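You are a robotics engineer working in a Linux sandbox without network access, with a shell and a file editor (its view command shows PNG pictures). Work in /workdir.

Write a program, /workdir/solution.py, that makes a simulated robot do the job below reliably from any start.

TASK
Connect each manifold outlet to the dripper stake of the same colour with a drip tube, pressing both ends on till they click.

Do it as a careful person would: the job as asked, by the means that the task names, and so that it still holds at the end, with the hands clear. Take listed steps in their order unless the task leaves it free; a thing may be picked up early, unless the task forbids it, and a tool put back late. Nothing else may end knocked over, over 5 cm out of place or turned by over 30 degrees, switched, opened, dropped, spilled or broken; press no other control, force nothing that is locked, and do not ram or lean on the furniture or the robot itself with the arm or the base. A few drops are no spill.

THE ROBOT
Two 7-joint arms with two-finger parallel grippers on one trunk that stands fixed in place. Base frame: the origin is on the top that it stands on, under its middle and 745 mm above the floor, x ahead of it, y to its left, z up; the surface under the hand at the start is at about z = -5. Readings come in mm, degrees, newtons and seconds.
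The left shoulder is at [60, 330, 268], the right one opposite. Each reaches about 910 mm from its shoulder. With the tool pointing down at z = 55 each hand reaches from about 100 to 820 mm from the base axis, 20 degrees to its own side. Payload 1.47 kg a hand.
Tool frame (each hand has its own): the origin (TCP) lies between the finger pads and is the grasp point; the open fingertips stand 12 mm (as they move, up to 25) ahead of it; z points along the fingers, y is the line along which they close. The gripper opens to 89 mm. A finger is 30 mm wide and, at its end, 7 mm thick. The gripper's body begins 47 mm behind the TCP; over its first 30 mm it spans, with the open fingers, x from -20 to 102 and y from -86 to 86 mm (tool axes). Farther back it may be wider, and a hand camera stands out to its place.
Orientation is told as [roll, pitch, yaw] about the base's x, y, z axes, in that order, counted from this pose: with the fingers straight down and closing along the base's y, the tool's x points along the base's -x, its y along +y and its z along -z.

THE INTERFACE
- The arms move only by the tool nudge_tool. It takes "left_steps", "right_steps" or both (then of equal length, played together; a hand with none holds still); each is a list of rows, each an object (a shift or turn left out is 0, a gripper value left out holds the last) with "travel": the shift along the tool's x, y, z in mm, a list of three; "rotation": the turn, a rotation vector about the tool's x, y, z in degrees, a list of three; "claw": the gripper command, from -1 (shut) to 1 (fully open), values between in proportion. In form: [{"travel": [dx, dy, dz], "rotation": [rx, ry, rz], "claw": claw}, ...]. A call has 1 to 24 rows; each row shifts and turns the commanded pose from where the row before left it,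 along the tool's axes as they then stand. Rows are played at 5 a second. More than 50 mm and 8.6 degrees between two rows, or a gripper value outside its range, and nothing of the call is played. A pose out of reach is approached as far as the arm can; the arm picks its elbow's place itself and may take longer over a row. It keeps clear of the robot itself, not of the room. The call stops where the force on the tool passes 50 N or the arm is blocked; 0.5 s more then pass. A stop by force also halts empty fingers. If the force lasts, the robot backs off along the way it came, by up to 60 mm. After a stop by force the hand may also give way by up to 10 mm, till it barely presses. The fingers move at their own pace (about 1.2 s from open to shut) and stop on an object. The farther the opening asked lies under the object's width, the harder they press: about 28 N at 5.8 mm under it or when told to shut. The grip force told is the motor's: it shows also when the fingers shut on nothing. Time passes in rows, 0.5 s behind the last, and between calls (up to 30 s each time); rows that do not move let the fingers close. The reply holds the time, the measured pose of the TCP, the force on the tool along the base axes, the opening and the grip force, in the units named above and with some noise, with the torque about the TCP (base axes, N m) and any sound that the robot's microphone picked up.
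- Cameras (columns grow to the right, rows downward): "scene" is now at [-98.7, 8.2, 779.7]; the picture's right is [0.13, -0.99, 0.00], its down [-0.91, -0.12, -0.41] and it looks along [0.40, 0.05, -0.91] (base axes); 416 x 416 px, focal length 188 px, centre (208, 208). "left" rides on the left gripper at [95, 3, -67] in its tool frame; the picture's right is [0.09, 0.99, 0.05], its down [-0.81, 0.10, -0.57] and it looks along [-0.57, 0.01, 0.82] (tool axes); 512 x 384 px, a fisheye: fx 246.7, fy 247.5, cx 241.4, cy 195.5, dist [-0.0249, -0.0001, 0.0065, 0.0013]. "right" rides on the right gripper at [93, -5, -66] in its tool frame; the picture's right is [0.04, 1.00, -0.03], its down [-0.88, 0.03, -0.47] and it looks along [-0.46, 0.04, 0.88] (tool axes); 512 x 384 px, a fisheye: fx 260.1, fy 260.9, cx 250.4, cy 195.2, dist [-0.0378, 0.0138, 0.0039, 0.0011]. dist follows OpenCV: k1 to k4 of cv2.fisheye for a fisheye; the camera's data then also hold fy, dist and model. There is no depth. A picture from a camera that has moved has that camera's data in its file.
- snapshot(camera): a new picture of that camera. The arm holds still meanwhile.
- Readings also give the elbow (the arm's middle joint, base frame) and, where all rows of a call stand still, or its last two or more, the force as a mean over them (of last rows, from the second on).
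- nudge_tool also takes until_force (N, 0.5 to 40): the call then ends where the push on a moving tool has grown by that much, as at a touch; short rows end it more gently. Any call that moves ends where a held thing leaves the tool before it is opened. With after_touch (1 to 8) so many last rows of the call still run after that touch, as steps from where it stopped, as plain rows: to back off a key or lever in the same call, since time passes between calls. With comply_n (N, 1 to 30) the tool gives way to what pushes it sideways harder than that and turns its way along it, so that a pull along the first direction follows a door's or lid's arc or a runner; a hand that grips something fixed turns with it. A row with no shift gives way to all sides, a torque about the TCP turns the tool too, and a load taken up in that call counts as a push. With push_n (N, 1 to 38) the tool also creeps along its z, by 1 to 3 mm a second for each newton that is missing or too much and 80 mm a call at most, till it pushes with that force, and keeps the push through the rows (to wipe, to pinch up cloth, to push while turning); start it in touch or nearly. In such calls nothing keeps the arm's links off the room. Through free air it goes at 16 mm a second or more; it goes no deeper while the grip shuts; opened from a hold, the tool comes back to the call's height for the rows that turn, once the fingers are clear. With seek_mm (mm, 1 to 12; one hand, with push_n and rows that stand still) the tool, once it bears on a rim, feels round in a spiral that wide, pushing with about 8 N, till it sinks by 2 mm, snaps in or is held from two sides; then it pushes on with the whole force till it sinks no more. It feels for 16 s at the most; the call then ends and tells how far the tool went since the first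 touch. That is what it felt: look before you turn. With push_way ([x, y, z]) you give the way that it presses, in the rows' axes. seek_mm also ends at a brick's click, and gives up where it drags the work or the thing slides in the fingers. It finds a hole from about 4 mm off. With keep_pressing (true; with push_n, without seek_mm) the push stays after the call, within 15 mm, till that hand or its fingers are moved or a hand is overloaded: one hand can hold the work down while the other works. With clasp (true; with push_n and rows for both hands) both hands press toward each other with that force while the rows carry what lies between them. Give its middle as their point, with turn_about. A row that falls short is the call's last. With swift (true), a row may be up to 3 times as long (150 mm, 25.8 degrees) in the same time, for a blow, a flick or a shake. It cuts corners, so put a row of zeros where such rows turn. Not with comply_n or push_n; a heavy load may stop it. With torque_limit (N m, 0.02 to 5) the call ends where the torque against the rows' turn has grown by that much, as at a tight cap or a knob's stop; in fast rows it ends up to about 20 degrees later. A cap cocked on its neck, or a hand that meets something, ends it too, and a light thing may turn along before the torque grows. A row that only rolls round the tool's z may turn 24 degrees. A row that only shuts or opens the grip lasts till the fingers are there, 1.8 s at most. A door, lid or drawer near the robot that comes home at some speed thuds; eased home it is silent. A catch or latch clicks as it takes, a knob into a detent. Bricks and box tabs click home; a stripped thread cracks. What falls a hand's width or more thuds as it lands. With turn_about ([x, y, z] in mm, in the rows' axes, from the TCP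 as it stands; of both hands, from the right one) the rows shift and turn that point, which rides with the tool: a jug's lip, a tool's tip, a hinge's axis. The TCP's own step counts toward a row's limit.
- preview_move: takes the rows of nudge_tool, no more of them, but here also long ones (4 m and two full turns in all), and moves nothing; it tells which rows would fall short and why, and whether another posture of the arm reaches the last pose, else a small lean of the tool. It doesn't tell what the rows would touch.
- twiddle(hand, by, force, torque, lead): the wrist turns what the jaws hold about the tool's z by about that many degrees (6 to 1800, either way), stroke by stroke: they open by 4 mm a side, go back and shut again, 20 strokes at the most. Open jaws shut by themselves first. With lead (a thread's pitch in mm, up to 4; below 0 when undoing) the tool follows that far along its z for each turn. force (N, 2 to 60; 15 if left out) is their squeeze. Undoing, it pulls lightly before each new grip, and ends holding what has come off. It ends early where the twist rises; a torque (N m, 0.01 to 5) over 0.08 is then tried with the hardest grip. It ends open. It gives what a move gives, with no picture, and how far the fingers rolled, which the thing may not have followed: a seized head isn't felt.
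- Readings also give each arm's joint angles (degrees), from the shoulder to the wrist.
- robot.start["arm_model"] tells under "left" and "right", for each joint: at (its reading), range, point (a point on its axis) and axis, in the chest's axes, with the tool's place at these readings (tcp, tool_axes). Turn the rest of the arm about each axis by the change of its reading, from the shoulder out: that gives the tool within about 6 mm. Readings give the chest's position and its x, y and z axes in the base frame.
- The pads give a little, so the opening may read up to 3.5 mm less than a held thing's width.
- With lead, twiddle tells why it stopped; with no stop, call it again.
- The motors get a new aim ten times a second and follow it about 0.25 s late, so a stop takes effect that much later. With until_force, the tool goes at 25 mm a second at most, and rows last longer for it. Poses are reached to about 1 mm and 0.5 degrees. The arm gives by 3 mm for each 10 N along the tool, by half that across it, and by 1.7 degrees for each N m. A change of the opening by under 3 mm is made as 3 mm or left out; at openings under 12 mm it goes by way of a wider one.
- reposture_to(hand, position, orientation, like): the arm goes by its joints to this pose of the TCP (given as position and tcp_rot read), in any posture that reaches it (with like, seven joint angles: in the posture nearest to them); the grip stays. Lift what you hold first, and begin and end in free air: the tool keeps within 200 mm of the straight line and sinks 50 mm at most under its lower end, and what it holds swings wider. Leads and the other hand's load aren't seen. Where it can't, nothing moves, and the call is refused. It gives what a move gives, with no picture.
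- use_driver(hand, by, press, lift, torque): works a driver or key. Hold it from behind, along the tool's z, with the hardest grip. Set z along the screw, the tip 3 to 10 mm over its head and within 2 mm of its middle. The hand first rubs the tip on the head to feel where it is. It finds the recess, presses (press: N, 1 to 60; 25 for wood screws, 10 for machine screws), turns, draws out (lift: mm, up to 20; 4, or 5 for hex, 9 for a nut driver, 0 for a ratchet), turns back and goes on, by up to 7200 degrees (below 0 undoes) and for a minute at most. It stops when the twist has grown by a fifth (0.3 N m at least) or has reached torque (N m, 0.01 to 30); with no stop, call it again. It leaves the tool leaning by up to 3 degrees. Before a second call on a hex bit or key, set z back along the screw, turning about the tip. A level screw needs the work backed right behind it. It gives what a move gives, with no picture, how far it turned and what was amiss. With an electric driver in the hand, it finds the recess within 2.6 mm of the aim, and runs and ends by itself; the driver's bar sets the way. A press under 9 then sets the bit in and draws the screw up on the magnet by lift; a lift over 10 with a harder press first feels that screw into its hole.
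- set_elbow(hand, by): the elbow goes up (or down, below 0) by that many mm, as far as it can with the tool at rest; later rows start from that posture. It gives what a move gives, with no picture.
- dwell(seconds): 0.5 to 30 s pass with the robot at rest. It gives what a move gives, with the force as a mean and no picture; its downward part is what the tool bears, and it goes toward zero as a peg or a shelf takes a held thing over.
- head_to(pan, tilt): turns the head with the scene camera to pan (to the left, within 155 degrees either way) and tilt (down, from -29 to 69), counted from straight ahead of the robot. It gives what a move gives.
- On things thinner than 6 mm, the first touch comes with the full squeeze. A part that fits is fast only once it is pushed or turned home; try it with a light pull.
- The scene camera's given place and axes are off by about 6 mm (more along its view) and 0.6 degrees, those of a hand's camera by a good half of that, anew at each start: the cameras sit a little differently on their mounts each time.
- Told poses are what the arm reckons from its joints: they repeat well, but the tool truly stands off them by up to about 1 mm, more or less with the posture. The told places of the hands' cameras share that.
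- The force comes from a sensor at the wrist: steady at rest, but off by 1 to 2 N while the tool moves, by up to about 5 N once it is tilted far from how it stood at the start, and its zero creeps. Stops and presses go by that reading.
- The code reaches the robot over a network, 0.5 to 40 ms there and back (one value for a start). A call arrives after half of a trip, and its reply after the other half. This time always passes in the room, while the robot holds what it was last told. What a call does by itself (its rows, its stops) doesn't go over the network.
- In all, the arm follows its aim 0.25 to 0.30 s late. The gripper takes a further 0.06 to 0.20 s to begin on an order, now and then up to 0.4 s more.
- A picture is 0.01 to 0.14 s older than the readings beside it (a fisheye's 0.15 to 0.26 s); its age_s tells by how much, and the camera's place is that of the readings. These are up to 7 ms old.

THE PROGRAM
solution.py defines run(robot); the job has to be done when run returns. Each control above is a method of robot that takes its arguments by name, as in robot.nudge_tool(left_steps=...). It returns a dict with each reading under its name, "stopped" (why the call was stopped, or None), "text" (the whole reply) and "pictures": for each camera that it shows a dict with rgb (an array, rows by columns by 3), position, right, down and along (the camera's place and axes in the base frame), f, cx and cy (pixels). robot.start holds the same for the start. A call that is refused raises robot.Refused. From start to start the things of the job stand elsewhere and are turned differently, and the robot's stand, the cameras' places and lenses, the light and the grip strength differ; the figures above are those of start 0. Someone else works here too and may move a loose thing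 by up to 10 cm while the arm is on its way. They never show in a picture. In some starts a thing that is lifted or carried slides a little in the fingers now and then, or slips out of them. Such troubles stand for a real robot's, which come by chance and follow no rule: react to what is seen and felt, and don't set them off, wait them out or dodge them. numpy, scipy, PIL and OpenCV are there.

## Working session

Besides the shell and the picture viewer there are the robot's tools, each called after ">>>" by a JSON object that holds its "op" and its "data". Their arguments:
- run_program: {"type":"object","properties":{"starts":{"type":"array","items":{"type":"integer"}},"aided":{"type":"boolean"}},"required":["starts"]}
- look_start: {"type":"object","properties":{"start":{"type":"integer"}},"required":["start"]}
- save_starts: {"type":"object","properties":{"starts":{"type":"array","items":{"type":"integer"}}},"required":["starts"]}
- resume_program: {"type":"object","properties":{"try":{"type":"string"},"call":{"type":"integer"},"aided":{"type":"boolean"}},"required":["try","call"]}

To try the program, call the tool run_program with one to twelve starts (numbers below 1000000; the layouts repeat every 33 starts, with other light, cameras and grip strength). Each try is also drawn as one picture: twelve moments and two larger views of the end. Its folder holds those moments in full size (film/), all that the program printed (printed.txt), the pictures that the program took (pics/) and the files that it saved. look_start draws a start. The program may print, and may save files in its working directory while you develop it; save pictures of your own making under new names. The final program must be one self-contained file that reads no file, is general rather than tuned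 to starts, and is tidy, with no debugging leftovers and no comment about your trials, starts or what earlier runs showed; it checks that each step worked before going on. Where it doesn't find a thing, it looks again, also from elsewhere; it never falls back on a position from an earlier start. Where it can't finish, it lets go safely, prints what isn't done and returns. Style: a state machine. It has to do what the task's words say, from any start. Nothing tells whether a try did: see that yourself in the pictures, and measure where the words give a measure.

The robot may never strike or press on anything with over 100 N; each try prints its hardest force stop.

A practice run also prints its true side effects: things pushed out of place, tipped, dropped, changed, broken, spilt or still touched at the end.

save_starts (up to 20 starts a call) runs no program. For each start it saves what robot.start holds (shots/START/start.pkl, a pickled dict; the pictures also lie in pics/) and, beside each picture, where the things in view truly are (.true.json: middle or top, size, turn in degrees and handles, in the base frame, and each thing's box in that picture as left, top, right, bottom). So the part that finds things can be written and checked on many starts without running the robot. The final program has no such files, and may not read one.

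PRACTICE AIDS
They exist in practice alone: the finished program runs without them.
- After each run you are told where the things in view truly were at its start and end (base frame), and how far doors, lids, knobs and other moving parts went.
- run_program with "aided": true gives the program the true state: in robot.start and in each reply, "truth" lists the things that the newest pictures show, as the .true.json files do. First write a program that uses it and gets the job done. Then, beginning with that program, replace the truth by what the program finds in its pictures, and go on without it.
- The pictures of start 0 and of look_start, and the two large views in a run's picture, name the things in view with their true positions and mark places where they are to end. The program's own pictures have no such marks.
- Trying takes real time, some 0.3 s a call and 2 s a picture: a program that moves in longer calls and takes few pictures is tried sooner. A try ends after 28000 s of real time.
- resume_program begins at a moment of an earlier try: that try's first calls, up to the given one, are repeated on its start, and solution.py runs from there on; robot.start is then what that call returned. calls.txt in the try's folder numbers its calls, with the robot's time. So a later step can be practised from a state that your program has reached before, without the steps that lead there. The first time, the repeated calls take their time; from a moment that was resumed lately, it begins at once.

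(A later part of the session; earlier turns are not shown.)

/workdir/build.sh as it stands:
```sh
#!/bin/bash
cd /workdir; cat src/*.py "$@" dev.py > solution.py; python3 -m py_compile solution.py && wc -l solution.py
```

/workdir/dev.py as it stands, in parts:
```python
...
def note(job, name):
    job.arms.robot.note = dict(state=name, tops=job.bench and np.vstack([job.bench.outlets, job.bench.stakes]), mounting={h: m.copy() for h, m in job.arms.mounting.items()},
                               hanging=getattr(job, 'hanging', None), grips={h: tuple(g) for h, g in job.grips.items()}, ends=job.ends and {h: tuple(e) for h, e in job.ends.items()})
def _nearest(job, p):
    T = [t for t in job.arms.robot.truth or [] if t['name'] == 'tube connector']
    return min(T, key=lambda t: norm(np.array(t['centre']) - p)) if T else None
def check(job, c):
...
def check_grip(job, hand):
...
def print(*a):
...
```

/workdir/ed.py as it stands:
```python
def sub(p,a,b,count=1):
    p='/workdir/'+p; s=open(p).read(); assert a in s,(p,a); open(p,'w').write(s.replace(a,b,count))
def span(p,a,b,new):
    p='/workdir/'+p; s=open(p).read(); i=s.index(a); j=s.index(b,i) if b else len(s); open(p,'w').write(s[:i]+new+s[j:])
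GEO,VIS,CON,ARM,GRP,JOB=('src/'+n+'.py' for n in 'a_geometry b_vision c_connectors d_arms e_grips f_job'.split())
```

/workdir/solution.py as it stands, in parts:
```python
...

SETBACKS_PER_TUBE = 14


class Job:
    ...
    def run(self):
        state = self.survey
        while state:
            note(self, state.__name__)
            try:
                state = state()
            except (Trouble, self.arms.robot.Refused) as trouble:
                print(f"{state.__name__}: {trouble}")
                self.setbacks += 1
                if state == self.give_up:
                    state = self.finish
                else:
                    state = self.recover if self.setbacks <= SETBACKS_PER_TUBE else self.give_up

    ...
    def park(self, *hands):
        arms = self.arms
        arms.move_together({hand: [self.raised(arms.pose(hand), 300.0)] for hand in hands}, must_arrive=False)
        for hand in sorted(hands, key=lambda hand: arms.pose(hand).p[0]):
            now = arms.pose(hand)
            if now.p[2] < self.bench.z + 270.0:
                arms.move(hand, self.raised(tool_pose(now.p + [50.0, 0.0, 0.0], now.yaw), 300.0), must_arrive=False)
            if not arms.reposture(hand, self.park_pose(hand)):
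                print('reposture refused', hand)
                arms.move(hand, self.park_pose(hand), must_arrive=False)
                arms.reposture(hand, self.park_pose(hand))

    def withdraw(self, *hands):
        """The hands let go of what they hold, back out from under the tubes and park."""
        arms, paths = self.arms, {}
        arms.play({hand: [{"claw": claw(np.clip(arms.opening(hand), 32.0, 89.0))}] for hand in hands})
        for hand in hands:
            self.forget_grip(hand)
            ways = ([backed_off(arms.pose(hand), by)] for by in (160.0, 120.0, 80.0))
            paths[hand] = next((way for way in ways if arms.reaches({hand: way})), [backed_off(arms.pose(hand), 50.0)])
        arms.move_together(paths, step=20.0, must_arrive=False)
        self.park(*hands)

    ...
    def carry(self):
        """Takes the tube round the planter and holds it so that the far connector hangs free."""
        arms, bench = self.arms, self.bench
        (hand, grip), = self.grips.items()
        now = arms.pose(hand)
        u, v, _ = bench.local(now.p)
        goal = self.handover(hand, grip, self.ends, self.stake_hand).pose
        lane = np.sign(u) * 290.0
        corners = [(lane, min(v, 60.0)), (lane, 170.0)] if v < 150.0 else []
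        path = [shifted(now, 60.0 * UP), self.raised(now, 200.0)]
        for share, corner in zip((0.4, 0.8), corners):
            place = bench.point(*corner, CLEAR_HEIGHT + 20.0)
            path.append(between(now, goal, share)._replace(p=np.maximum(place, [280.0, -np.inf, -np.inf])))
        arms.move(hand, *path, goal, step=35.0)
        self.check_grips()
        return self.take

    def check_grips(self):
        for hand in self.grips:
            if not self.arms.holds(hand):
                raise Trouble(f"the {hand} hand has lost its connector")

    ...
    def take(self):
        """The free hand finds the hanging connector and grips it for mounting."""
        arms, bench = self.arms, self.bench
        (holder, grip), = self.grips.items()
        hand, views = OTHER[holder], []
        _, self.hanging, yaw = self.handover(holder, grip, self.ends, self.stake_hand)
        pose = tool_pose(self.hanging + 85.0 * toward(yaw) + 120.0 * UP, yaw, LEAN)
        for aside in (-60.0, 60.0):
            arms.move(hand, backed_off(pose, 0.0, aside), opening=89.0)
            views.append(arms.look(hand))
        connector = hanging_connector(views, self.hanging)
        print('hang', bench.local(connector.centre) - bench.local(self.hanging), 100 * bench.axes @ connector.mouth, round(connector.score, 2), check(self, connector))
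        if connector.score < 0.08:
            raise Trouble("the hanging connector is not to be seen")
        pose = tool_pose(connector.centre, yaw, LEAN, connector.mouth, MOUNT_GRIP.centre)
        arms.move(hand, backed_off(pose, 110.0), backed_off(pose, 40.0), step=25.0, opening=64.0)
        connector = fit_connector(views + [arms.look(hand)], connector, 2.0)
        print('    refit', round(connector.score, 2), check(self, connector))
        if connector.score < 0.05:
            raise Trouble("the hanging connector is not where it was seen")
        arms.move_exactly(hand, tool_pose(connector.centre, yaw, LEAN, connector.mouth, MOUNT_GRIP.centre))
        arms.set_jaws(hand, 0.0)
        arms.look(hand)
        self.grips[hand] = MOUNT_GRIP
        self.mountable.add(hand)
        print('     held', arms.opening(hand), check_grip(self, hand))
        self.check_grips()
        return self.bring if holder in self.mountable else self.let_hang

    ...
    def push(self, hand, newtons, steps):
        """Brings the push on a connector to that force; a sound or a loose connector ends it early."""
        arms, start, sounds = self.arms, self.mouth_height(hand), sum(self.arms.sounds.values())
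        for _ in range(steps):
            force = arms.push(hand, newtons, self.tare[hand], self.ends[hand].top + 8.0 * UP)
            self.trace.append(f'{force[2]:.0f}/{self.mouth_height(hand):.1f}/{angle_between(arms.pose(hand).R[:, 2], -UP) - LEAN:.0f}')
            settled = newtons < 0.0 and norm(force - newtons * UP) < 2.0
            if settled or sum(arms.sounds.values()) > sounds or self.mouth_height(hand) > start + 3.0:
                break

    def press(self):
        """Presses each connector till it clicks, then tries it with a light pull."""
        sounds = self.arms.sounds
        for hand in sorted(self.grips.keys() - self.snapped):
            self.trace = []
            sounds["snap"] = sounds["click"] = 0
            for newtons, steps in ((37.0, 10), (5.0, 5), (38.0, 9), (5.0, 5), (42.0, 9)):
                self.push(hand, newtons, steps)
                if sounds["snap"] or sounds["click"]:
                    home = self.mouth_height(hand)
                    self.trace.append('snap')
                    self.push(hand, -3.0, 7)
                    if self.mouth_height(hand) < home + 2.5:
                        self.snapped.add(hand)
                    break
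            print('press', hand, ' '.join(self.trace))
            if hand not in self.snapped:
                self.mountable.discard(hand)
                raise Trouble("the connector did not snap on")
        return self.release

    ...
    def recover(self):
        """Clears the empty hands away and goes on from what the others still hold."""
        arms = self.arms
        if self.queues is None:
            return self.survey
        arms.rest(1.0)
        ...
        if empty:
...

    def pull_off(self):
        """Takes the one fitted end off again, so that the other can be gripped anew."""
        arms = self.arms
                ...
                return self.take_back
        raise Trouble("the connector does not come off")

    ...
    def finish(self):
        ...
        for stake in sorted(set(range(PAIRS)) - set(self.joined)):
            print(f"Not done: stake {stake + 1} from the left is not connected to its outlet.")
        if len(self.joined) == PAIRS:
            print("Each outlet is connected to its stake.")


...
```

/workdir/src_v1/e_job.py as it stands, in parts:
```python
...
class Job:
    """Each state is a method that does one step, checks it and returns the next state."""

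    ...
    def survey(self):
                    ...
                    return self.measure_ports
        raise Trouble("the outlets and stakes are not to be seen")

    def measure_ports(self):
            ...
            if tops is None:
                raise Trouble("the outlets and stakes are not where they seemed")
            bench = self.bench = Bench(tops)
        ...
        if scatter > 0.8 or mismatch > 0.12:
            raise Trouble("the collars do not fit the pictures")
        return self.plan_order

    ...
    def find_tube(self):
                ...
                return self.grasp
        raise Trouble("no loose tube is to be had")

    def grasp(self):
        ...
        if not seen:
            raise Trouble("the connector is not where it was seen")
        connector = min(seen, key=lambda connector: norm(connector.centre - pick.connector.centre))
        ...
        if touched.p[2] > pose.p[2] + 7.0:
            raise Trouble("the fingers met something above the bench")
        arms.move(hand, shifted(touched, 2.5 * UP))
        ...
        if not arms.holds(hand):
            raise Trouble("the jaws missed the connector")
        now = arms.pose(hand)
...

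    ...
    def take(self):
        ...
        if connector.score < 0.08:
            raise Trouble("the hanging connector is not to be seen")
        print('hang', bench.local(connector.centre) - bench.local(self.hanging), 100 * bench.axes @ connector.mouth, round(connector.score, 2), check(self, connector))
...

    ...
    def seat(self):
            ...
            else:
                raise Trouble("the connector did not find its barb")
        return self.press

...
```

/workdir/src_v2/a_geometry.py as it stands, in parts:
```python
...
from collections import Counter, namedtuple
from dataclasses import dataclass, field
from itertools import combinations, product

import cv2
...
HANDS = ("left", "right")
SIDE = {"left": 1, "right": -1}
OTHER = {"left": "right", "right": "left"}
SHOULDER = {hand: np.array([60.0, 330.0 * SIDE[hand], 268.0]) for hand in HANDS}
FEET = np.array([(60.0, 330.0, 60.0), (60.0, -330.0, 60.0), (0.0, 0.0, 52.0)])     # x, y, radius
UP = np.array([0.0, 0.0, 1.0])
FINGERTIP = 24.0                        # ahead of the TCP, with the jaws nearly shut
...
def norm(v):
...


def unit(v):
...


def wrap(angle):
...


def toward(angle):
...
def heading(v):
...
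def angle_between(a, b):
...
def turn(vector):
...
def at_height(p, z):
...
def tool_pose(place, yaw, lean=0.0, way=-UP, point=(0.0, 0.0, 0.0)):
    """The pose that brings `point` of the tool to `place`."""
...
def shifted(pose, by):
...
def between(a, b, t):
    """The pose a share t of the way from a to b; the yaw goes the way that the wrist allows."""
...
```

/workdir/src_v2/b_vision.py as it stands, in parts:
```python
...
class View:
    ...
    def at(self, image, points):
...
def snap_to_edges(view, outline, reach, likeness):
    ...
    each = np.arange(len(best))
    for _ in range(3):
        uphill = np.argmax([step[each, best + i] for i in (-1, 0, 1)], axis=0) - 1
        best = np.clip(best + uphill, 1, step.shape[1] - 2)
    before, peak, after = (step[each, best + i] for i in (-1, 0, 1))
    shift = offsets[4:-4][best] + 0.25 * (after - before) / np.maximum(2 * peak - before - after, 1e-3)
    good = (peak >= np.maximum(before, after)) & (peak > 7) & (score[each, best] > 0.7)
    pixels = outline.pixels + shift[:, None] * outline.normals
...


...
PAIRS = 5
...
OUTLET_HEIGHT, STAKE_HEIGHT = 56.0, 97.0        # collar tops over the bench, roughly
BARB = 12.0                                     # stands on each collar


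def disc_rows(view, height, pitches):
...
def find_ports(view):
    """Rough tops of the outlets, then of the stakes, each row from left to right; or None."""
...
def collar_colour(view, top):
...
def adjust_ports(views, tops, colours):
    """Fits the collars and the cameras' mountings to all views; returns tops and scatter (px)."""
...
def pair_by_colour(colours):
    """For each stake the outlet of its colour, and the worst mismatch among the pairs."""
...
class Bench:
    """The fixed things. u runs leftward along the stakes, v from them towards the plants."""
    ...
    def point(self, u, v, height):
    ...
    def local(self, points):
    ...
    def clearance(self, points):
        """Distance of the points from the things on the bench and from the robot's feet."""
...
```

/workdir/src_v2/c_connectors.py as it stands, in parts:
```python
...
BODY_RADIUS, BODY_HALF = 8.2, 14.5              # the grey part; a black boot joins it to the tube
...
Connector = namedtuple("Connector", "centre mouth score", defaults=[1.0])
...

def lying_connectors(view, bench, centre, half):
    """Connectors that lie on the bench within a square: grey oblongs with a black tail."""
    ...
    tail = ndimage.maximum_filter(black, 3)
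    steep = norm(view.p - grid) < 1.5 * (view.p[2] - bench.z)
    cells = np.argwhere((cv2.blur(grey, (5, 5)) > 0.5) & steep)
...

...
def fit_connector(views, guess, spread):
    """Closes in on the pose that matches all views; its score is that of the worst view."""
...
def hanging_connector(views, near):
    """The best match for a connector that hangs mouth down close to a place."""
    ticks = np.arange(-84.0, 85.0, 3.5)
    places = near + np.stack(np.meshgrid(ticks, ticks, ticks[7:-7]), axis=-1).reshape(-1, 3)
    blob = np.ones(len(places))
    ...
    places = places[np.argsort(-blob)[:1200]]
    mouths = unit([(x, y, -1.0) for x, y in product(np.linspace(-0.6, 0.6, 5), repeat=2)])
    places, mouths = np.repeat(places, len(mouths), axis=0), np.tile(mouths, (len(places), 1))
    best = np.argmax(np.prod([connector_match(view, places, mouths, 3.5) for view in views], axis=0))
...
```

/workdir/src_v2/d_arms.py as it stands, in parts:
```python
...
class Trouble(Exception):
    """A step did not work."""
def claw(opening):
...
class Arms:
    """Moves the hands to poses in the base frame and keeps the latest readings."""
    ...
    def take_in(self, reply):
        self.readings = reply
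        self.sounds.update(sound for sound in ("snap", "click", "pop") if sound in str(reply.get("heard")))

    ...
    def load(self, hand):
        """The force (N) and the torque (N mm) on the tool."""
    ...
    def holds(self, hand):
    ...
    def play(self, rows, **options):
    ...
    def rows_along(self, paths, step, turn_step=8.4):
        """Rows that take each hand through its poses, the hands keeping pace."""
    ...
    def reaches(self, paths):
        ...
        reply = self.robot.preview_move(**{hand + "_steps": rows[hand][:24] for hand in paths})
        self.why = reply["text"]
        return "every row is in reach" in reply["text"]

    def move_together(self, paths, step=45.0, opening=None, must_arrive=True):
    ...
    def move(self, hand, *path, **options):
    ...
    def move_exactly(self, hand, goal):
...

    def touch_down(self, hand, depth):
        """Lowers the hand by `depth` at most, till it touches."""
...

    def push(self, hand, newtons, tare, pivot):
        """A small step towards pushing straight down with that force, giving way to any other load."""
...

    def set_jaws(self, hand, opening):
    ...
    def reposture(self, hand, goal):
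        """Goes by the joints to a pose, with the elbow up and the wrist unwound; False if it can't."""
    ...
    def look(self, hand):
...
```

View /workdir/v/a.png

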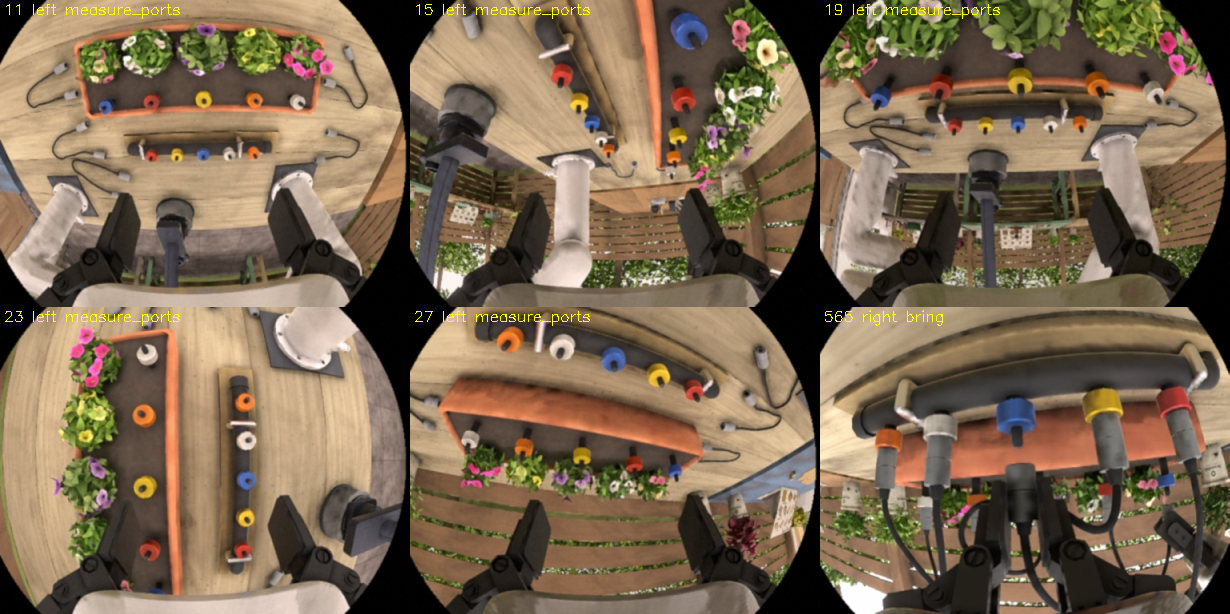

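```bash
cd /workdir && cat > src/e_grips.py <<'E'
# ---------------------------------------------------------------- grips

LEAN = 45.0                             # between the tool and a connector held for mounting
MOUNT_GRIP = Connector(np.array([8.2, 0.0, 19.5]), turn([0.0, LEAN, 0.0]) @ UP)     # in the tool's frame
CLEAR_HEIGHT = 320.0                    # of the TCP over the bench, for travelling

Pick = namedtuple("Pick", "hand connector yaw lean opening merit")


def gripper_points(opening):
    """Points on the gripper's hull, in the tool's frame."""
    half = opening / 2
    layers = [((-15, 0, 15), (half, half + 8), FINGERTIP), ((-15, 15), (half + 14,), 0.0),
              ((-15, 15), (half + 38,), -30.0), ((-32, 32), (20, 55), -61.0),
              ((60, 102), (15,), -47.0), ((-57, 120), (20,), -85.0), ((-57, 50), (45,), -130.0)]
    return np.array([(x, side * y, z) for xs, ys, z in layers for x, y, side in product(xs, ys, (-1, 1))])


def in_base(pose, points):
    return pose.p + points @ pose.R.T


def backed_off(pose, by):
    return shifted(pose, -by * pose.R[:, 2])


def wrist_offset(hand, pose):
    """From the shoulder to the wrist, as seen from above."""
    return (backed_off(pose, 250.0).p - SHOULDER[hand])[:2]


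def wound(hand, pose):
    """The same pose, with the yaw, give or take full turns, that the wrist reaches most easily."""
    ahead = heading(wrist_offset(hand, pose))
    return pose._replace(yaw=ahead + wrap(pose.yaw - ahead))


def pick_pose(bench, connector, yaw, lean):
    """The pose with the fingertips at the bench top on both sides of a lying connector."""
    corner = np.array([15.0 * np.sign(lean), 0.0, FINGERTIP])
    place = connector.centre + np.sign(lean) * min(12.0, 170.0 / max(abs(lean), 1.0)) * toward(yaw)
    return tool_pose(at_height(place, bench.z), yaw, lean, point=corner)


def possible_picks(bench, connectors, favoured_hand, tried):
    """Ways to pick up the connectors that keep the gripper clear, the most promising first."""
    picks = []
    for connector, hand, flip in product(connectors, HANDS, (0.0, 180.0)):
        others = np.array([other.centre + along * other.mouth for other in connectors
                           if other is not connector for along in (-45, -30, -15, 0, 8)]).reshape(-1, 3)
        for lean, opening in product((0.0, -18.0, 18.0, -32.0, 32.0, -45.0, 40.0, -55.0), (38.0, 27.0)):
            pose = wound(hand, pick_pose(bench, connector, heading(connector.mouth) + flip, lean))
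            hull = in_base(pose, gripper_points(opening))
            room = bench.clearance(hull).min()
            room = norm((hull[:12, None] - others)[..., :2]).min(initial=room + 6.0) - 6.0
            wrist = wrist_offset(hand, pose)
            winding = abs(pose.yaw - heading(wrist))
            merit = min(room, 16.0) + 0.4 * opening + 20.0 * connector.score - 0.008 * lean ** 2
            merit -= 0.4 * max(0.0, 220.0 - norm(wrist)) + 0.1 * max(0.0, norm(wrist) - 520.0)
            merit -= 0.2 * max(0.0, winding - 110.0) + 1.0 * (flip == 0.0) + 18.0 * (hand != favoured_hand)
            merit -= 40.0 * (SIDE[hand] * bench.local(connector.centre)[0] < -100.0)
            merit -= sum(10.0 + 15.0 * (old.hand == hand and abs(old.yaw - pose.yaw) < 30.0 and old.lean == lean)
                         for old in tried if norm(old.connector.centre - connector.centre) < 14.0)
            camera_clear = hull[-12:, 2].min() > bench.z + 4.0
            if room > 1.0 and camera_clear and winding < 172.0 and 130.0 < norm(wrist) < 780.0:
                picks.append(Pick(hand, connector, pose.yaw, lean, opening, merit))
    return sorted(picks, key=lambda pick: -pick.merit)


def holding_poses(bench, hand, grip, mouth_yaw):
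    """Ways to hold a tube out over the bare strip behind the planter, as (pose, where its end hangs)."""
    side = SIDE[hand]
    u = side * np.clip(110.0 - side * bench.point(0.0, STRIP, 0.0)[1], -70.0, 300.0)
    rise = np.degrees(np.arcsin(grip.mouth[2]))             # of the tube where it leaves an upright tool
    for farthest, most_lean in ((600.0, 25.0), (570.0, 25.0), (570.0, 12.0), (540.0, 12.0), (520.0, 0.0)):
        v = STRIP - np.clip(bench.point(u, STRIP, 0.0)[0] - farthest, 0.0, 65.0)
        hanging = bench.point(u, v, 140.0)
        lean = min(rise, most_lean)
        held = hanging + 75.0 * toward(mouth_yaw) + (200.0 - 1.4 * (rise - lean)) * UP
        if grip.mouth[0] > 0:
            yield tool_pose(held, mouth_yaw, -lean, point=grip.centre), hanging
        else:
            yield tool_pose(held, mouth_yaw - side * 180.0, lean, point=grip.centre), hanging


def taking_pose(connector, yaw):
    return tool_pose(connector.centre, yaw, LEAN, connector.mouth, MOUNT_GRIP.centre)


# ---------------------------------------------------------------- where the hands stand to fit a tube

End = namedtuple("End", "top yaw")      # a port, and the yaw of the hand that serves it


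@dataclass
class Stance:
    stake: int
    stake_hand: str
    ends: dict                          # an End for each hand
    cost: float
    clashes: np.ndarray                 # added cost for each other tube, if that is fitted earlier
    previewed: bool = False


def mount_pose(end, grip, height):
    """The pose that holds a connector upright, its mouth at a height over a collar."""
    lean = np.degrees(np.arctan2(grip.mouth[0], grip.mouth[2]))
    return tool_pose(end.top + height * UP, end.yaw, lean, point=grip.centre + BODY_HALF * grip.mouth)


def ways_to_lean(bench, hand, top, best_yaw, swings, row_end):
    """(cost, End) for a hand at a port. Its camera hangs low, so it stays before the row or past its end."""
    for swing in swings:
        pose = wound(hand, mount_pose(End(top, bench.yaw + best_yaw + swing), MOUNT_GRIP, 0.0))
        camera = bench.local(top + 113.0 * toward(pose.yaw))
        gripper = top[:2] + np.outer((120.0, 190.0), toward(pose.yaw)[:2])
        own, other, mast = (norm(gripper - at[:2]) for at in (SHOULDER[hand], SHOULDER[OTHER[hand]], FEET[2]))
        cost = 0.4 * abs(swing) + max(0.0, 230.0 - own[-1]) + 0.5 * max(0.0, own[-1] - 520.0)
        cost += 0.6 * max(0.0, 230.0 - other.min()) + 0.4 * max(0.0, 60.0 - mast.min())
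        if abs(camera[0]) > row_end[0] or camera[1] < row_end[1]:
            yield cost, End(top, pose.yaw)


def clashes(bench, partners, end):
    """How deep, seen from above, each fitted tube would reach into the gripper that serves a port."""
    offsets = np.linspace(bench.stakes, bench.outlets[partners], 12) - end.top
    along, across = offsets @ toward(end.yaw), offsets @ toward(end.yaw + 90.0)
    half_width = np.interp(along, (0.0, 8.0, 30.0, 55.0, 180.0, 200.0), (0.0, 30.0, 54.0, 63.0, 63.0, 0.0))
    return np.maximum(half_width - np.abs(across), 0.0).max(axis=0)


def possible_stances(bench, partners, stake):
    stances = []
    for hand in HANDS:
        side, top = SIDE[hand], bench.stakes[stake]
        at_stake = ways_to_lean(bench, hand, top, side * 108.0, side * np.array([0, -6, -20, -40]), (230, -20))
        at_outlet = ways_to_lean(bench, OTHER[hand], bench.outlets[partners[stake]], 180.0,
                                 np.outer((10, 30, 50, 65, 80, 95, 110), (-1, 1)).ravel(), (150, -160))
        for (stake_cost, stake_end), (outlet_cost, outlet_end) in product(at_stake, at_outlet):
            cost = 2.0 * stake_cost + outlet_cost - 0.1 * side * bench.local(top)[0]
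            depth = clashes(bench, partners, stake_end) + clashes(bench, partners, outlet_end)
            stances.append(Stance(stake, hand, {hand: stake_end, OTHER[hand]: outlet_end}, cost, depth ** 2 / 15))
    return stances


def best_order(stances, joined, busier_hand):
    """The cheapest stances for the stakes not yet joined, in the order to take them."""
    @cache
    def rest(done):
        plans = []
        for stake in set(range(PAIRS)) - done:
            costs = [stance.cost + stance.clashes[list(done)].sum() + 8.0 * (stance.stake_hand != busier_hand)
                     for stance in stances[stake]]
            cost, later = rest(done | {stake})
            plans.append((cost + min(costs), [stances[stake][np.argmin(costs)]] + later))
        return min(plans, key=lambda plan: plan[0], default=(0.0, []))

    return rest(frozenset(joined))[1]


def mounting_paths(bench, stance, poses, head_start):
    """For both hands, the way from these poses over the flowers and down to just over their ports."""
    goals = {hand: mount_pose(end, MOUNT_GRIP, BARB + 10.0) for hand, end in stance.ends.items()}
    aside = np.mean([poses[hand].p - goals[hand].p for hand in HANDS], axis=0) @ bench.u
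    paths = {}
    for hand, goal in goals.items():
        above = goal._replace(p=at_height(goal.p, bench.z + 265.0))
        yaw = poses[hand].yaw + head_start * (goal.yaw - poses[hand].yaw)
        behind = tool_pose(above.p + (1.0 - head_start) * aside * bench.u + 150.0 * bench.v, yaw, LEAN)
        paths[hand] = [behind, above, shifted(goal, 25.0 * UP), goal]
    return paths


E
cat > src/f_job.py <<'E'
# ---------------------------------------------------------------- the state machine

SETBACKS_PER_TUBE = 14
OUTLOOKS = np.array([(0, 0, 0), (-110, -40, 0), (170, -150, 0), (-40, 130, 0), (-60, -190, 20)])


class Job:
    """Each state is a method that does one step, checks it and returns the next state."""

    def __init__(self, robot):
        self.arms = Arms(robot)
        self.bench = None
        self.partners = None        # for each stake, its outlet
        self.stances = None         # for each stake, the ways to stand at it and at its outlet
        self.stance = None          # the one in use
        self.joined = set()
        self.pick = None
        self.tried = []             # picks made since the last tube was fitted
        self.hanging = None         # where the tube's free connector is expected
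        self.misses = 0             # failures in a row to take that connector
        self.grips = {}             # by hand: the held connector in the tool's frame
        self.mountable = set()      # hands whose grip is fit for mounting
        self.snapped = set()        # hands whose end of the tube is on its port
        self.tare = {}
        self.setbacks = 0

    def run(self):
        state = self.survey
        while state:
            note(self, state.__name__)  # dbg
            try:
                state = state()
            except (Trouble, self.arms.robot.Refused) as trouble:
                print(f"{state.__name__}: {trouble}")
                self.setbacks += 1
                if state == self.give_up:
                    state = self.finish
                else:
                    state = self.recover if self.setbacks <= SETBACKS_PER_TUBE else self.give_up

    # ---- moves and checks that several states share

    def park_pose(self, hand):
        side = SIDE[hand]
        y = side * max(side * self.bench.origin[1] + 350.0, 150.0)
        return tool_pose([390.0, y, self.bench.z + CLEAR_HEIGHT], 0.0, -10.0)

    def raised(self, pose, height=CLEAR_HEIGHT):
        return pose._replace(p=at_height(pose.p, max(pose.p[2], self.bench.z + height)))

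    def rise(self, hand):
        """Lifts a hand clear of the tubes; where it catches on one, it backs away and tries again."""
        arms = self.arms
        for lift in (4.0, 4.0, 4.0, None):
            now = arms.pose(hand)
            if now.p[2] > self.bench.z + 245.0 or self.bench.clearance(at_height(now.p, self.bench.z)) > 130.0:
                break
            if lift and not arms.touch(hand, self.raised(now, 255.0), lift, step=5.0):
                break
            arms.move(hand, now, shifted(now, 40.0 * toward(now.yaw)), step=10.0, must_arrive=False)
        arms.move(hand, self.raised(arms.pose(hand)), must_arrive=False)
        now = arms.pose(hand)
        if now.p[2] < self.bench.z + 280.0:
            arms.move(hand, self.raised(tool_pose(now.p + [50.0, 0.0, 0.0], now.yaw)), must_arrive=False)

    def park(self, *hands):
        arms = self.arms
        for hand in sorted(hands, key=lambda hand: arms.pose(hand).p[0]):
            arms.move(hand, self.raised(arms.pose(hand)), must_arrive=False)
            if not arms.reposture(hand, self.park_pose(hand)):
                print('reposture refused', hand)  # dbg
                arms.move(hand, self.park_pose(hand), must_arrive=False)
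                arms.reposture(hand, self.park_pose(hand))

    def withdraw(self, *hands):
        """The hands let go of what they hold, back out from under the tubes and park."""
        arms = self.arms
        arms.play({hand: [{"claw": claw(np.clip(arms.opening(hand), 32.0, 89.0))}] for hand in hands})
        for hand in hands:
            self.forget_grip(hand)
        for hand in sorted(hands, key=lambda hand: -arms.pose(hand).p[0]):
            now = arms.pose(hand)
            ways = ([backed_off(now, 45.0), between(backed_off(now, by), tool_pose(backed_off(now, by).p, now.yaw), share)]
                    for by, share in product((160.0, 120.0, 80.0), (0.0, 0.4, 0.8)))
            way = next((way for way in ways if arms.reaches({hand: way})), [backed_off(now, 45.0)])
            print('back', hand, round(norm(way[-1].p - now.p)), round(angle_between(way[-1].R[:, 2], -UP)))  # dbg
            arms.move(hand, *way, step=20.0, must_arrive=False)
            self.rise(hand)
        self.park(*hands)

    def forget_grip(self, hand):
        self.grips.pop(hand, None)
        self.mountable.discard(hand)

    def check_grips(self):
        for hand in self.grips:
            if not self.arms.holds(hand):
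                raise Trouble(f"the {hand} hand has lost its connector")

    def reachable_paths(self, stance, poses, lead_in=False):
        """Mounting paths from these poses that both arms can follow, with room to press; or None."""
        for head_start in (0.0, 0.5, 1.0):
            paths = mounting_paths(self.bench, stance, poses, head_start)
            if self.arms.reaches({hand: [poses[hand]] * lead_in + path[:2]
                                  + [shifted(path[-1], -30.0 * UP), backed_off(path[-1], 30.0)]
                                  for hand, path in paths.items()}):
                return paths
        return None

    def mouth_yaw(self, hand, grip, stance):
        """Where a held connector points while the other end changes hands.

        For the last change it points to the robot, as at its outlet, so that the tube is not twisted.
        """
        if hand == stance.stake_hand or grip is not MOUNT_GRIP:
            return self.bench.yaw + SIDE[hand] * 90.0
        _, hanging = next(holding_poses(self.bench, hand, grip, 0.0))
        ahead = heading(hanging - SHOULDER[hand])
        return np.clip(self.bench.yaw + 180.0 * np.sign(stance.ends[hand].yaw), ahead - 165.0, ahead + 165.0)

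    def mouth_height(self, hand):
        grip = self.grips[hand]
        mouth = in_base(self.arms.pose(hand), grip.centre + BODY_HALF * grip.mouth)
        return mouth[2] - self.stance.ends[hand].top[2]

    # ---- states: getting to know the bench

    def survey(self):
        arms = self.arms
        for hand in sorted(HANDS, key=lambda hand: -abs(arms.pose(hand).p[1])):
            arms.reposture(hand, tool_pose([340.0, 260.0 * SIDE[hand], 330.0], 0.0))
        for x, y in product((300.0, 400.0), (150.0, 330.0)):
            place = np.array([x, y, 330.0]) + 12.0 * (self.setbacks % 4)
            arms.move_together({hand: [tool_pose(place * [1, SIDE[hand], 1], 0.0)] for hand in HANDS}, opening=89.0)
            for hand in HANDS:
                tops = find_ports(arms.look(hand))
                if tops is not None:
                    self.bench = Bench(tops)
                    return self.measure_ports
        raise Trouble("the outlets and stakes are not to be seen")

    def measure_ports(self):
        arms, views, colours = self.arms, {}, {}
        self.park(*HANDS)
        for hand in HANDS:
            side = SIDE[hand]
            elsewhere = 25.0 * min(self.setbacks, 1) * toward(130.0 * self.setbacks)
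            arms.move(hand, tool_pose(self.bench.point(0.0, -20.0, 290.0) + elsewhere, self.bench.yaw))
            views[hand] = [arms.look(hand)]
            tops = find_ports(views[hand][0])
            if tops is None:
                raise Trouble("the outlets and stakes are not where they seemed")
            bench = self.bench = Bench(tops)
            colours[hand] = [collar_colour(views[hand][0], top) for top in tops]
            for u, v, height, yaw, lean in ((110, -60, 200, 75, 35), (0, 0, 215, 0, 30),
                                            (10, -60, 180, -90, -30), (0, -100, 200, -160, 30)):
                pose = tool_pose(bench.point(side * u, v, height) + elsewhere, bench.yaw + side * yaw, lean)
                if arms.reaches({hand: [pose]}):
                    arms.move(hand, pose, must_arrive=False)
                    views[hand].append(arms.look(hand))
            self.park(hand)
        tops, scatter = adjust_ports(views, tops, colours)
        self.partners, mismatch = pair_by_colour(colours)
        print('ports', [len(v) for v in views.values()], round(scatter, 2), round(mismatch, 3), self.partners, Bench(tops).origin, round(Bench(tops).yaw))  # dbg
        if scatter > 0.8 or mismatch > 0.12:
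            for mounting in arms.mounting.values():
                mounting[:] = 0.0
            raise Trouble("the collars do not fit the pictures")
        self.bench = Bench(tops)
        self.stances = [possible_stances(self.bench, self.partners, stake) for stake in range(PAIRS)]
        return self.find_tube

    # ---- states: fetching a tube

    def next_stance(self, connectors):
        """The first stance of the best plan that the arms can carry out."""
        leftward = sum(np.sign(self.bench.local(connector.centre)[0]) for connector in connectors)
        while True:
            plan = best_order(self.stances, self.joined, "left" if leftward >= 0 else "right")
            stance = next((stance for stance in plan if not stance.previewed), None)
            if stance is None:
                print('plan', *(f'{s.stake}{s.stake_hand[0]}{s.ends[s.stake_hand].yaw - self.bench.yaw:+.0f}{s.ends[OTHER[s.stake_hand]].yaw - self.bench.yaw:+.0f}/{s.cost:.0f}+{s.clashes[[*self.joined, *(t.stake for t in plan[:i])]].sum():.0f}' for i, s in enumerate(plan)))  # dbg
                return plan[0]
            taker, holder = stance.stake_hand, OTHER[stance.stake_hand]
            pose, hanging = list(holding_poses(self.bench, holder, MOUNT_GRIP,
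                                               self.mouth_yaw(holder, MOUNT_GRIP, stance)))[-1]
            poses = {holder: pose, taker: tool_pose(hanging, self.bench.yaw + SIDE[taker] * 90.0, LEAN)}
            stance.previewed = True
            if not self.reachable_paths(stance, poses, lead_in=True):
                print('  no', stance.stake, taker[0], *(round(e.yaw - self.bench.yaw) for e in stance.ends.values()), [why(l[2]['text']) for l in self.arms.robot.log[-3:]])  # dbg
                stance.cost += 1000.0

    def find_tube(self):
        arms, bench = self.arms, self.bench
        if len(self.joined) == PAIRS:
            return self.finish
        for outlook in np.roll(OUTLOOKS, -(len(self.tried) // 2), axis=0):
            connectors = []
            for hand in HANDS:
                pose = shifted(self.park_pose(hand), outlook * [1, SIDE[hand], 1])
                if outlook.any() and arms.reaches({hand: [pose]}):
                    arms.move(hand, pose)
                view = arms.look(hand)
                connectors += [new for new in lying_connectors(view, bench, view.p, 440.0)
                               if all(norm(new.centre - known.centre) > 14.0 for known in connectors)]
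            if outlook.any():
                self.park(*HANDS)
            self.stance = self.next_stance(connectors)
            picks = possible_picks(bench, connectors, self.stance.stake_hand, self.tried)
            print('seen', len(connectors), 'picks', len(picks))  # dbg
            for pick in picks[:80]:
                pose = pick_pose(bench, pick.connector, pick.yaw, pick.lean)
                if arms.reaches({pick.hand: [self.raised(pose, 220.0), shifted(pose, -8.0 * UP)]}):
                    self.pick = pick
                    self.tried.append(pick)
                    return self.grasp
        raise Trouble("no loose tube is to be had")

    def grasp(self):
        arms, bench, pick = self.arms, self.bench, self.pick
        hand = pick.hand
        pose = pick_pose(bench, pick.connector, pick.yaw, pick.lean)
        arms.move(hand, self.raised(pose, 220.0), shifted(pose, 90.0 * UP), opening=pick.opening + 8.0)
        seen = [connector for connector in lying_connectors(arms.look(hand), bench, pose.p, 80.0, 2.0)
                if norm(connector.centre - pick.connector.centre) < 14.0
                and angle_between(connector.mouth, pick.connector.mouth) < 30.0]
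        if not seen:
            raise Trouble("the connector is not where it was seen")
        connector = min(seen, key=lambda connector: norm(connector.centre - pick.connector.centre))
        yaw = pick.yaw + wrap(heading(connector.mouth) - heading(pick.connector.mouth))
        pose = pick_pose(bench, connector, yaw, pick.lean)
        print('pick', hand, connector.centre, round(yaw), pick[3:5], round(pick.merit), check(self, connector))  # dbg
        arms.move(hand, shifted(pose, 70.0 * UP), shifted(pose, 22.0 * UP), step=25.0, opening=pick.opening)
        arms.touch(hand, shifted(pose, -4.0 * UP), step=1.5)
        touched = arms.pose(hand)
        if touched.p[2] > pose.p[2] + 10.0:
            raise Trouble("the fingers met something above the bench")
        arms.move(hand, shifted(touched, 2.5 * UP))
        arms.set_jaws(hand, 0.0)
        print('  touch', round(touched.p[2] - pose.p[2], 1), 'opening', arms.opening(hand))  # dbg
        if not arms.holds(hand):
            raise Trouble("the jaws missed the connector")
        now = arms.pose(hand)
        self.grips = {hand: Connector((connector.centre - now.p) @ now.R, connector.mouth @ now.R)}
        self.misses = 0
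        return self.carry

    def carry(self):
        """Lifts the tube and takes it round the end of the planter."""
        arms, bench = self.arms, self.bench
        (hand, grip), = self.grips.items()
        now = arms.pose(hand)
        u, v, _ = bench.local(now.p)
        goal, _ = next(holding_poses(bench, hand, grip, self.mouth_yaw(hand, grip, self.stance)))
        path = [shifted(now, 60.0 * UP), self.raised(now, 200.0)]
        for share, corner in ((0.4, min(v, 60.0)), (0.8, 170.0)):
            place = bench.point(np.sign(u) * 290.0, corner, CLEAR_HEIGHT + 20.0)
            place[0] = np.clip(place[0], 280.0, 550.0)
            if v < 150.0:
                path.append(tool_pose(place, now.yaw + share * (goal.yaw - now.yaw)))
        arms.move(hand, *path, step=35.0)
        self.check_grips()
        return self.hold_out

    # ---- states: changing hands

    def hold_out(self):
        """The empty hand waits aside while the other holds the tube so that its far connector hangs free."""
        arms, bench = self.arms, self.bench
        (holder, grip), = self.grips.items()
        taker = OTHER[holder]
        mouth_yaw = self.mouth_yaw(holder, grip, self.stance)
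        mouth_yaw -= np.sign(mouth_yaw) * 30.0 * (self.misses // 2)
        options = list(holding_poses(bench, holder, grip, mouth_yaw))
        outward = bench.yaw + SIDE[taker] * 90.0
        waiting = at_height(options[-1][1] + 250.0 * toward(outward), bench.z + CLEAR_HEIGHT)
        arms.move(taker, tool_pose(waiting, np.clip(arms.pose(taker).yaw, -140.0, 140.0)), tool_pose(waiting, outward))
        for pose, self.hanging in options:
            turning = at_height(options[-1][1], bench.z + CLEAR_HEIGHT)
            yaws = (arms.pose(holder).yaw, pose.yaw)
            path = [tool_pose(turning, yaw) for yaw in yaws if np.ptp(yaws) > 90.0] + [pose]
            if arms.reaches({holder: path}):
                break
            print('  no hold', holder, pose.p, round(pose.yaw), why(arms.robot.log[-1][2]['text']))  # dbg
        arms.move(holder, *path, step=30.0)
        if self.misses % 2:
            arms.shake(holder)
        self.check_grips()
        return self.take

    def take(self):
        """The empty hand finds the hanging connector and grips it for mounting."""
        arms, bench = self.arms, self.bench
        holder, = self.grips
        hand, views = OTHER[holder], []
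        outward = bench.yaw + SIDE[hand] * 90.0
        self.misses += 1
        for yaw in outward + SIDE[hand] * np.array([-12.0, 24.0]):
            arms.move(hand, tool_pose(self.hanging + 110.0 * toward(yaw) + 130.0 * UP, yaw, LEAN),
                      opening=89.0, must_arrive=False)
            views.append(arms.look(hand))
        connector = hanging_connector(views, self.hanging)
        print('hang', holder[0], 'M' * (holder in self.mountable) + 'SO'[holder != self.stance.stake_hand], bench.local(connector.centre) - bench.local(self.hanging), 100 * bench.axes @ connector.mouth, round(connector.score, 2), check(self, connector))  # dbg
        if connector.score < 0.08:
            raise Trouble("the hanging connector is not to be seen")
        for yaw in outward + SIDE[hand] * np.array([0.0, -20.0, 20.0, -40.0, 40.0]):
            pose = taking_pose(connector, yaw)
            hull = in_base(pose, gripper_points(64.0))
            clear = bench.clearance(hull).min() > 5.0 and hull[:, 2].min() > bench.z + 15.0
            if clear and arms.reaches({hand: [backed_off(pose, 110.0), backed_off(pose, -5.0)]}):
                break
            print('  no take', round(yaw), clear, why(arms.robot.log[-1][2]['text']))  # dbg
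        else:
            raise Trouble("the hanging connector is out of reach")
        arms.move(hand, backed_off(pose, 110.0), backed_off(pose, 40.0), step=25.0, opening=64.0)
        connector = fit_connector(views + [arms.look(hand)], connector, 2.0)
        print('    refit', round(connector.score, 2), check(self, connector))  # dbg
        if connector.score < 0.05:
            raise Trouble("the hanging connector is not where it was seen")
        arms.move_exactly(hand, taking_pose(connector, yaw))
        arms.set_jaws(hand, 0.0)
        self.grips[hand] = MOUNT_GRIP
        arms.look(holder); arms.look(hand); print('     held', arms.opening(hand), check_grip(self, hand))  # dbg
        self.check_grips()
        self.misses = 0
        self.mountable = self.mountable | {hand} if hand == self.stance.stake_hand else {hand}
        return self.bring if holder in self.mountable else self.let_go

    def let_go(self):
        """The hand whose grip is not fit for mounting lets its end of the tube hang."""
        arms = self.arms
        holder, = self.mountable
        hand = OTHER[holder]
        away = SIDE[holder] * self.bench.u
        arms.move(holder, self.raised(shifted(arms.pose(holder), 40.0 * away), 220.0), must_arrive=False)
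        arms.set_jaws(hand, 60.0)
        self.forget_grip(hand)
        arms.move(hand, shifted(backed_off(arms.pose(hand), 25.0), -70.0 * away), must_arrive=False)
        self.check_grips()
        return self.hold_out

    # ---- states: mounting

    def bring(self):
        """Both hands take their connectors to just over the ports."""
        arms, planned = self.arms, self.stance
        poses = {hand: arms.pose(hand) for hand in HANDS}
        alike = [stance for stance in self.stances[planned.stake] if stance.stake_hand == planned.stake_hand
                 and all(abs(stance.ends[hand].yaw - planned.ends[hand].yaw) < 65.0 for hand in HANDS)]
        alike.sort(key=lambda stance: stance.cost + stance.clashes[list(self.joined)].sum())
        for stance in alike:
            paths = self.reachable_paths(stance, poses)
            if paths:
                self.stance = stance
                break
            print('  no bring', *(round(e.yaw - self.bench.yaw) for e in stance.ends.values()), [why(l[2]['text']) for l in self.arms.robot.log[-3:]])  # dbg
        else:
            planned.cost += 1000.0
            self.misses = MISSES_PER_PICK
            raise Trouble("the ports are out of reach")
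        arms.move_together({hand: path[:-1] for hand, path in paths.items()}, step=30.0)
        arms.move_together({hand: path[-1:] for hand, path in paths.items()}, step=10.0)
        for hand in HANDS: arms.look(hand); print('over', hand, round(self.stance.ends[hand].yaw - self.bench.yaw), check_grip(self, hand))  # dbg
        arms.rest(0.5)
        self.tare = {hand: arms.load(hand) for hand in HANDS}
        self.check_grips()
        return self.seat

    def seat(self):
        """Each connector is lowered, and feels round till it sits on its barb."""
        arms = self.arms
        for hand in sorted(self.grips.keys() - self.snapped):
            above = mount_pose(self.stance.ends[hand], self.grips[hand], BARB + 6.0)
            for back, aside in ((-0.7, 0.0), (-4.0, 0.0), (2.5, 0.0), (-1.0, 3.0), (-1.0, -3.0)):
                start = shifted(above, back * toward(above.yaw) + aside * above.R[:, 1])
                arms.move_exactly(hand, start)
                clicks = arms.sounds["click"]
                arms.touch(hand, shifted(start, -(BARB + 6.0) * UP))
                h0, t0 = self.mouth_height(hand), arms.readings['time']  # dbg
                if self.mouth_height(hand) > BARB - 4.5:
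                    arms.play({hand: [{}, {}]}, push_n=10.0, seek_mm=3.0, push_way=(-UP @ start.R).tolist())
                self.check_grips()
                now = arms.pose(hand)
                print('seat', hand, round(h0, 1), round(self.mouth_height(hand), 1), np.array([toward(now.yaw), now.R[:, 1]]) @ (now.p - above.p), round(arms.readings['time'] - t0), arms.readings.get('heard') or '')  # dbg
                if arms.sounds["click"] > clicks and self.stands_a_pull(hand):
                    self.snapped.add(hand)
                    break
                if self.mouth_height(hand) < BARB - 3.0 and norm((now.p - start.p)[:2]) < 5.5:
                    break
                arms.move(hand, now._replace(p=at_height(now.p, above.p[2])), step=4.0)
            else:
                self.mountable.discard(hand)
                raise Trouble("the connector did not find its barb")
        return self.press

    def push(self, hand, newtons, steps):
        """Brings the push on a connector to that force; a sound or a loose connector ends it early."""
        arms, start, sounds = self.arms, self.mouth_height(hand), self.arms.sounds.copy()
        for _ in range(steps):
            force = arms.push(hand, newtons, self.tare[hand], self.stance.ends[hand].top + 8.0 * UP)
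            TRACE.append(f'{force[2]:.0f}/{self.mouth_height(hand):.1f}/{angle_between(arms.pose(hand).R[:, 2], -UP) - LEAN:.0f}')  # dbg
            settled = newtons < 0.0 and norm(force - newtons * UP) < 2.0
            if settled or arms.sounds != sounds or self.mouth_height(hand) > start + 3.0:
                break

    def stands_a_pull(self, hand):
        home = self.mouth_height(hand)
        TRACE.append('snap')  # dbg
        self.push(hand, -3.0, 7)
        return self.mouth_height(hand) < home + 2.5

    def press(self):
        """Presses each connector till it clicks, then tries it with a light pull."""
        sounds = self.arms.sounds
        for hand in sorted(self.grips.keys() - self.snapped):
            clicks = sounds["click"]
            for newtons, steps in ((37.0, 10), (5.0, 5), (38.0, 9), (5.0, 5), (42.0, 9)):
                if sounds["click"] == clicks:
                    self.push(hand, newtons, steps)
            ok = sounds["click"] > clicks and self.stands_a_pull(hand)
            print('press', hand, *TRACE); TRACE.clear()  # dbg
            if not ok:
                self.mountable.discard(hand)
                raise Trouble("the connector did not click on")
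            self.snapped.add(hand)
        return self.release

    def release(self):
        self.joined.add(self.stance.stake)
        self.snapped, self.tried, self.setbacks = set(), [], 0
        self.withdraw(*HANDS)
        print('# joined', self.stance.stake, dict(self.arms.sounds))  # dbg
        return self.find_tube

    # ---- states: after a setback

    def recover(self):
        """Clears the empty hands away and goes on from what the others still hold."""
        arms = self.arms
        if self.stances is None:
            return self.survey
        arms.rest(1.0)
        empty = [hand for hand in HANDS if hand not in self.grips or not arms.holds(hand)]
        if empty:
            self.withdraw(*empty)
        if self.snapped:
            return self.seat if self.mountable - self.snapped else self.pull_off
        if not self.grips:
            return self.find_tube
        picked_only = all(grip is not MOUNT_GRIP for grip in self.grips.values())
        return self.carry if picked_only and self.misses == 0 else self.take_back

    def pull_off(self):
        """Takes the one fitted end off again, so that the other can be gripped anew."""
        arms = self.arms
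        hand, = self.snapped
        if hand not in self.grips:
            pose = mount_pose(self.stance.ends[hand], MOUNT_GRIP, 0.0)
            arms.move(hand, self.raised(backed_off(pose, 50.0)), backed_off(pose, 50.0), step=30.0, opening=32.0)
            arms.move_exactly(hand, pose)
            self.tare[hand] = arms.load(hand)
            arms.set_jaws(hand, 0.0)
            self.grips[hand] = MOUNT_GRIP
            self.mountable.add(hand)
        for pull in range(6, 44, 4):
            self.check_grips()
            self.push(hand, -pull, 2)
            if self.mouth_height(hand) > 5.0:
                print('pull', *TRACE); TRACE.clear()  # dbg
                self.snapped.clear()
                return self.take_back
        raise Trouble("the connector does not come off")

    def take_back(self):
        """Lifts the tube clear and takes it over the strip, where the hands can change their grips."""
        arms, bench = self.arms, self.bench
        poses = {hand: self.raised(arms.pose(hand), 280.0) for hand in self.grips}
        middle = np.mean([pose.p for pose in poses.values()], axis=0)
        if bench.local(middle)[1] < 60.0:
            way = at_height(bench.point(np.clip(-bench.origin[1], -100.0, 100.0), 130.0, 0.0) - middle, 0.0)
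            arms.move_together({hand: [pose] for hand, pose in poses.items()}, step=25.0, must_arrive=False)
            arms.move_together({hand: [shifted(pose, way)] for hand, pose in poses.items()}, step=25.0,
                               must_arrive=False)
        self.check_grips()
        if len(self.grips) == 1:
            return self.hold_out if self.misses < MISSES_PER_PICK else self.lay_down
        if len(self.mountable) == 2 and self.misses < MISSES_PER_PICK:
            return self.bring
        if len(self.mountable) != 1:
            self.mountable = {self.stance.stake_hand}
        return self.let_go

    def lay_down(self):
        """Lays the tube out on the bare strip, to be picked up afresh."""
        arms, bench = self.arms, self.bench
        hand, = self.grips
        side, yaw = SIDE[hand], np.clip(arms.pose(hand).yaw, -140.0, 140.0)
        self.park(OTHER[hand])
        u = np.clip(-bench.origin[1], -100.0, 100.0)
        arms.move(hand, *(tool_pose(bench.point(u + side * along, v, height), yaw) for along, v, height
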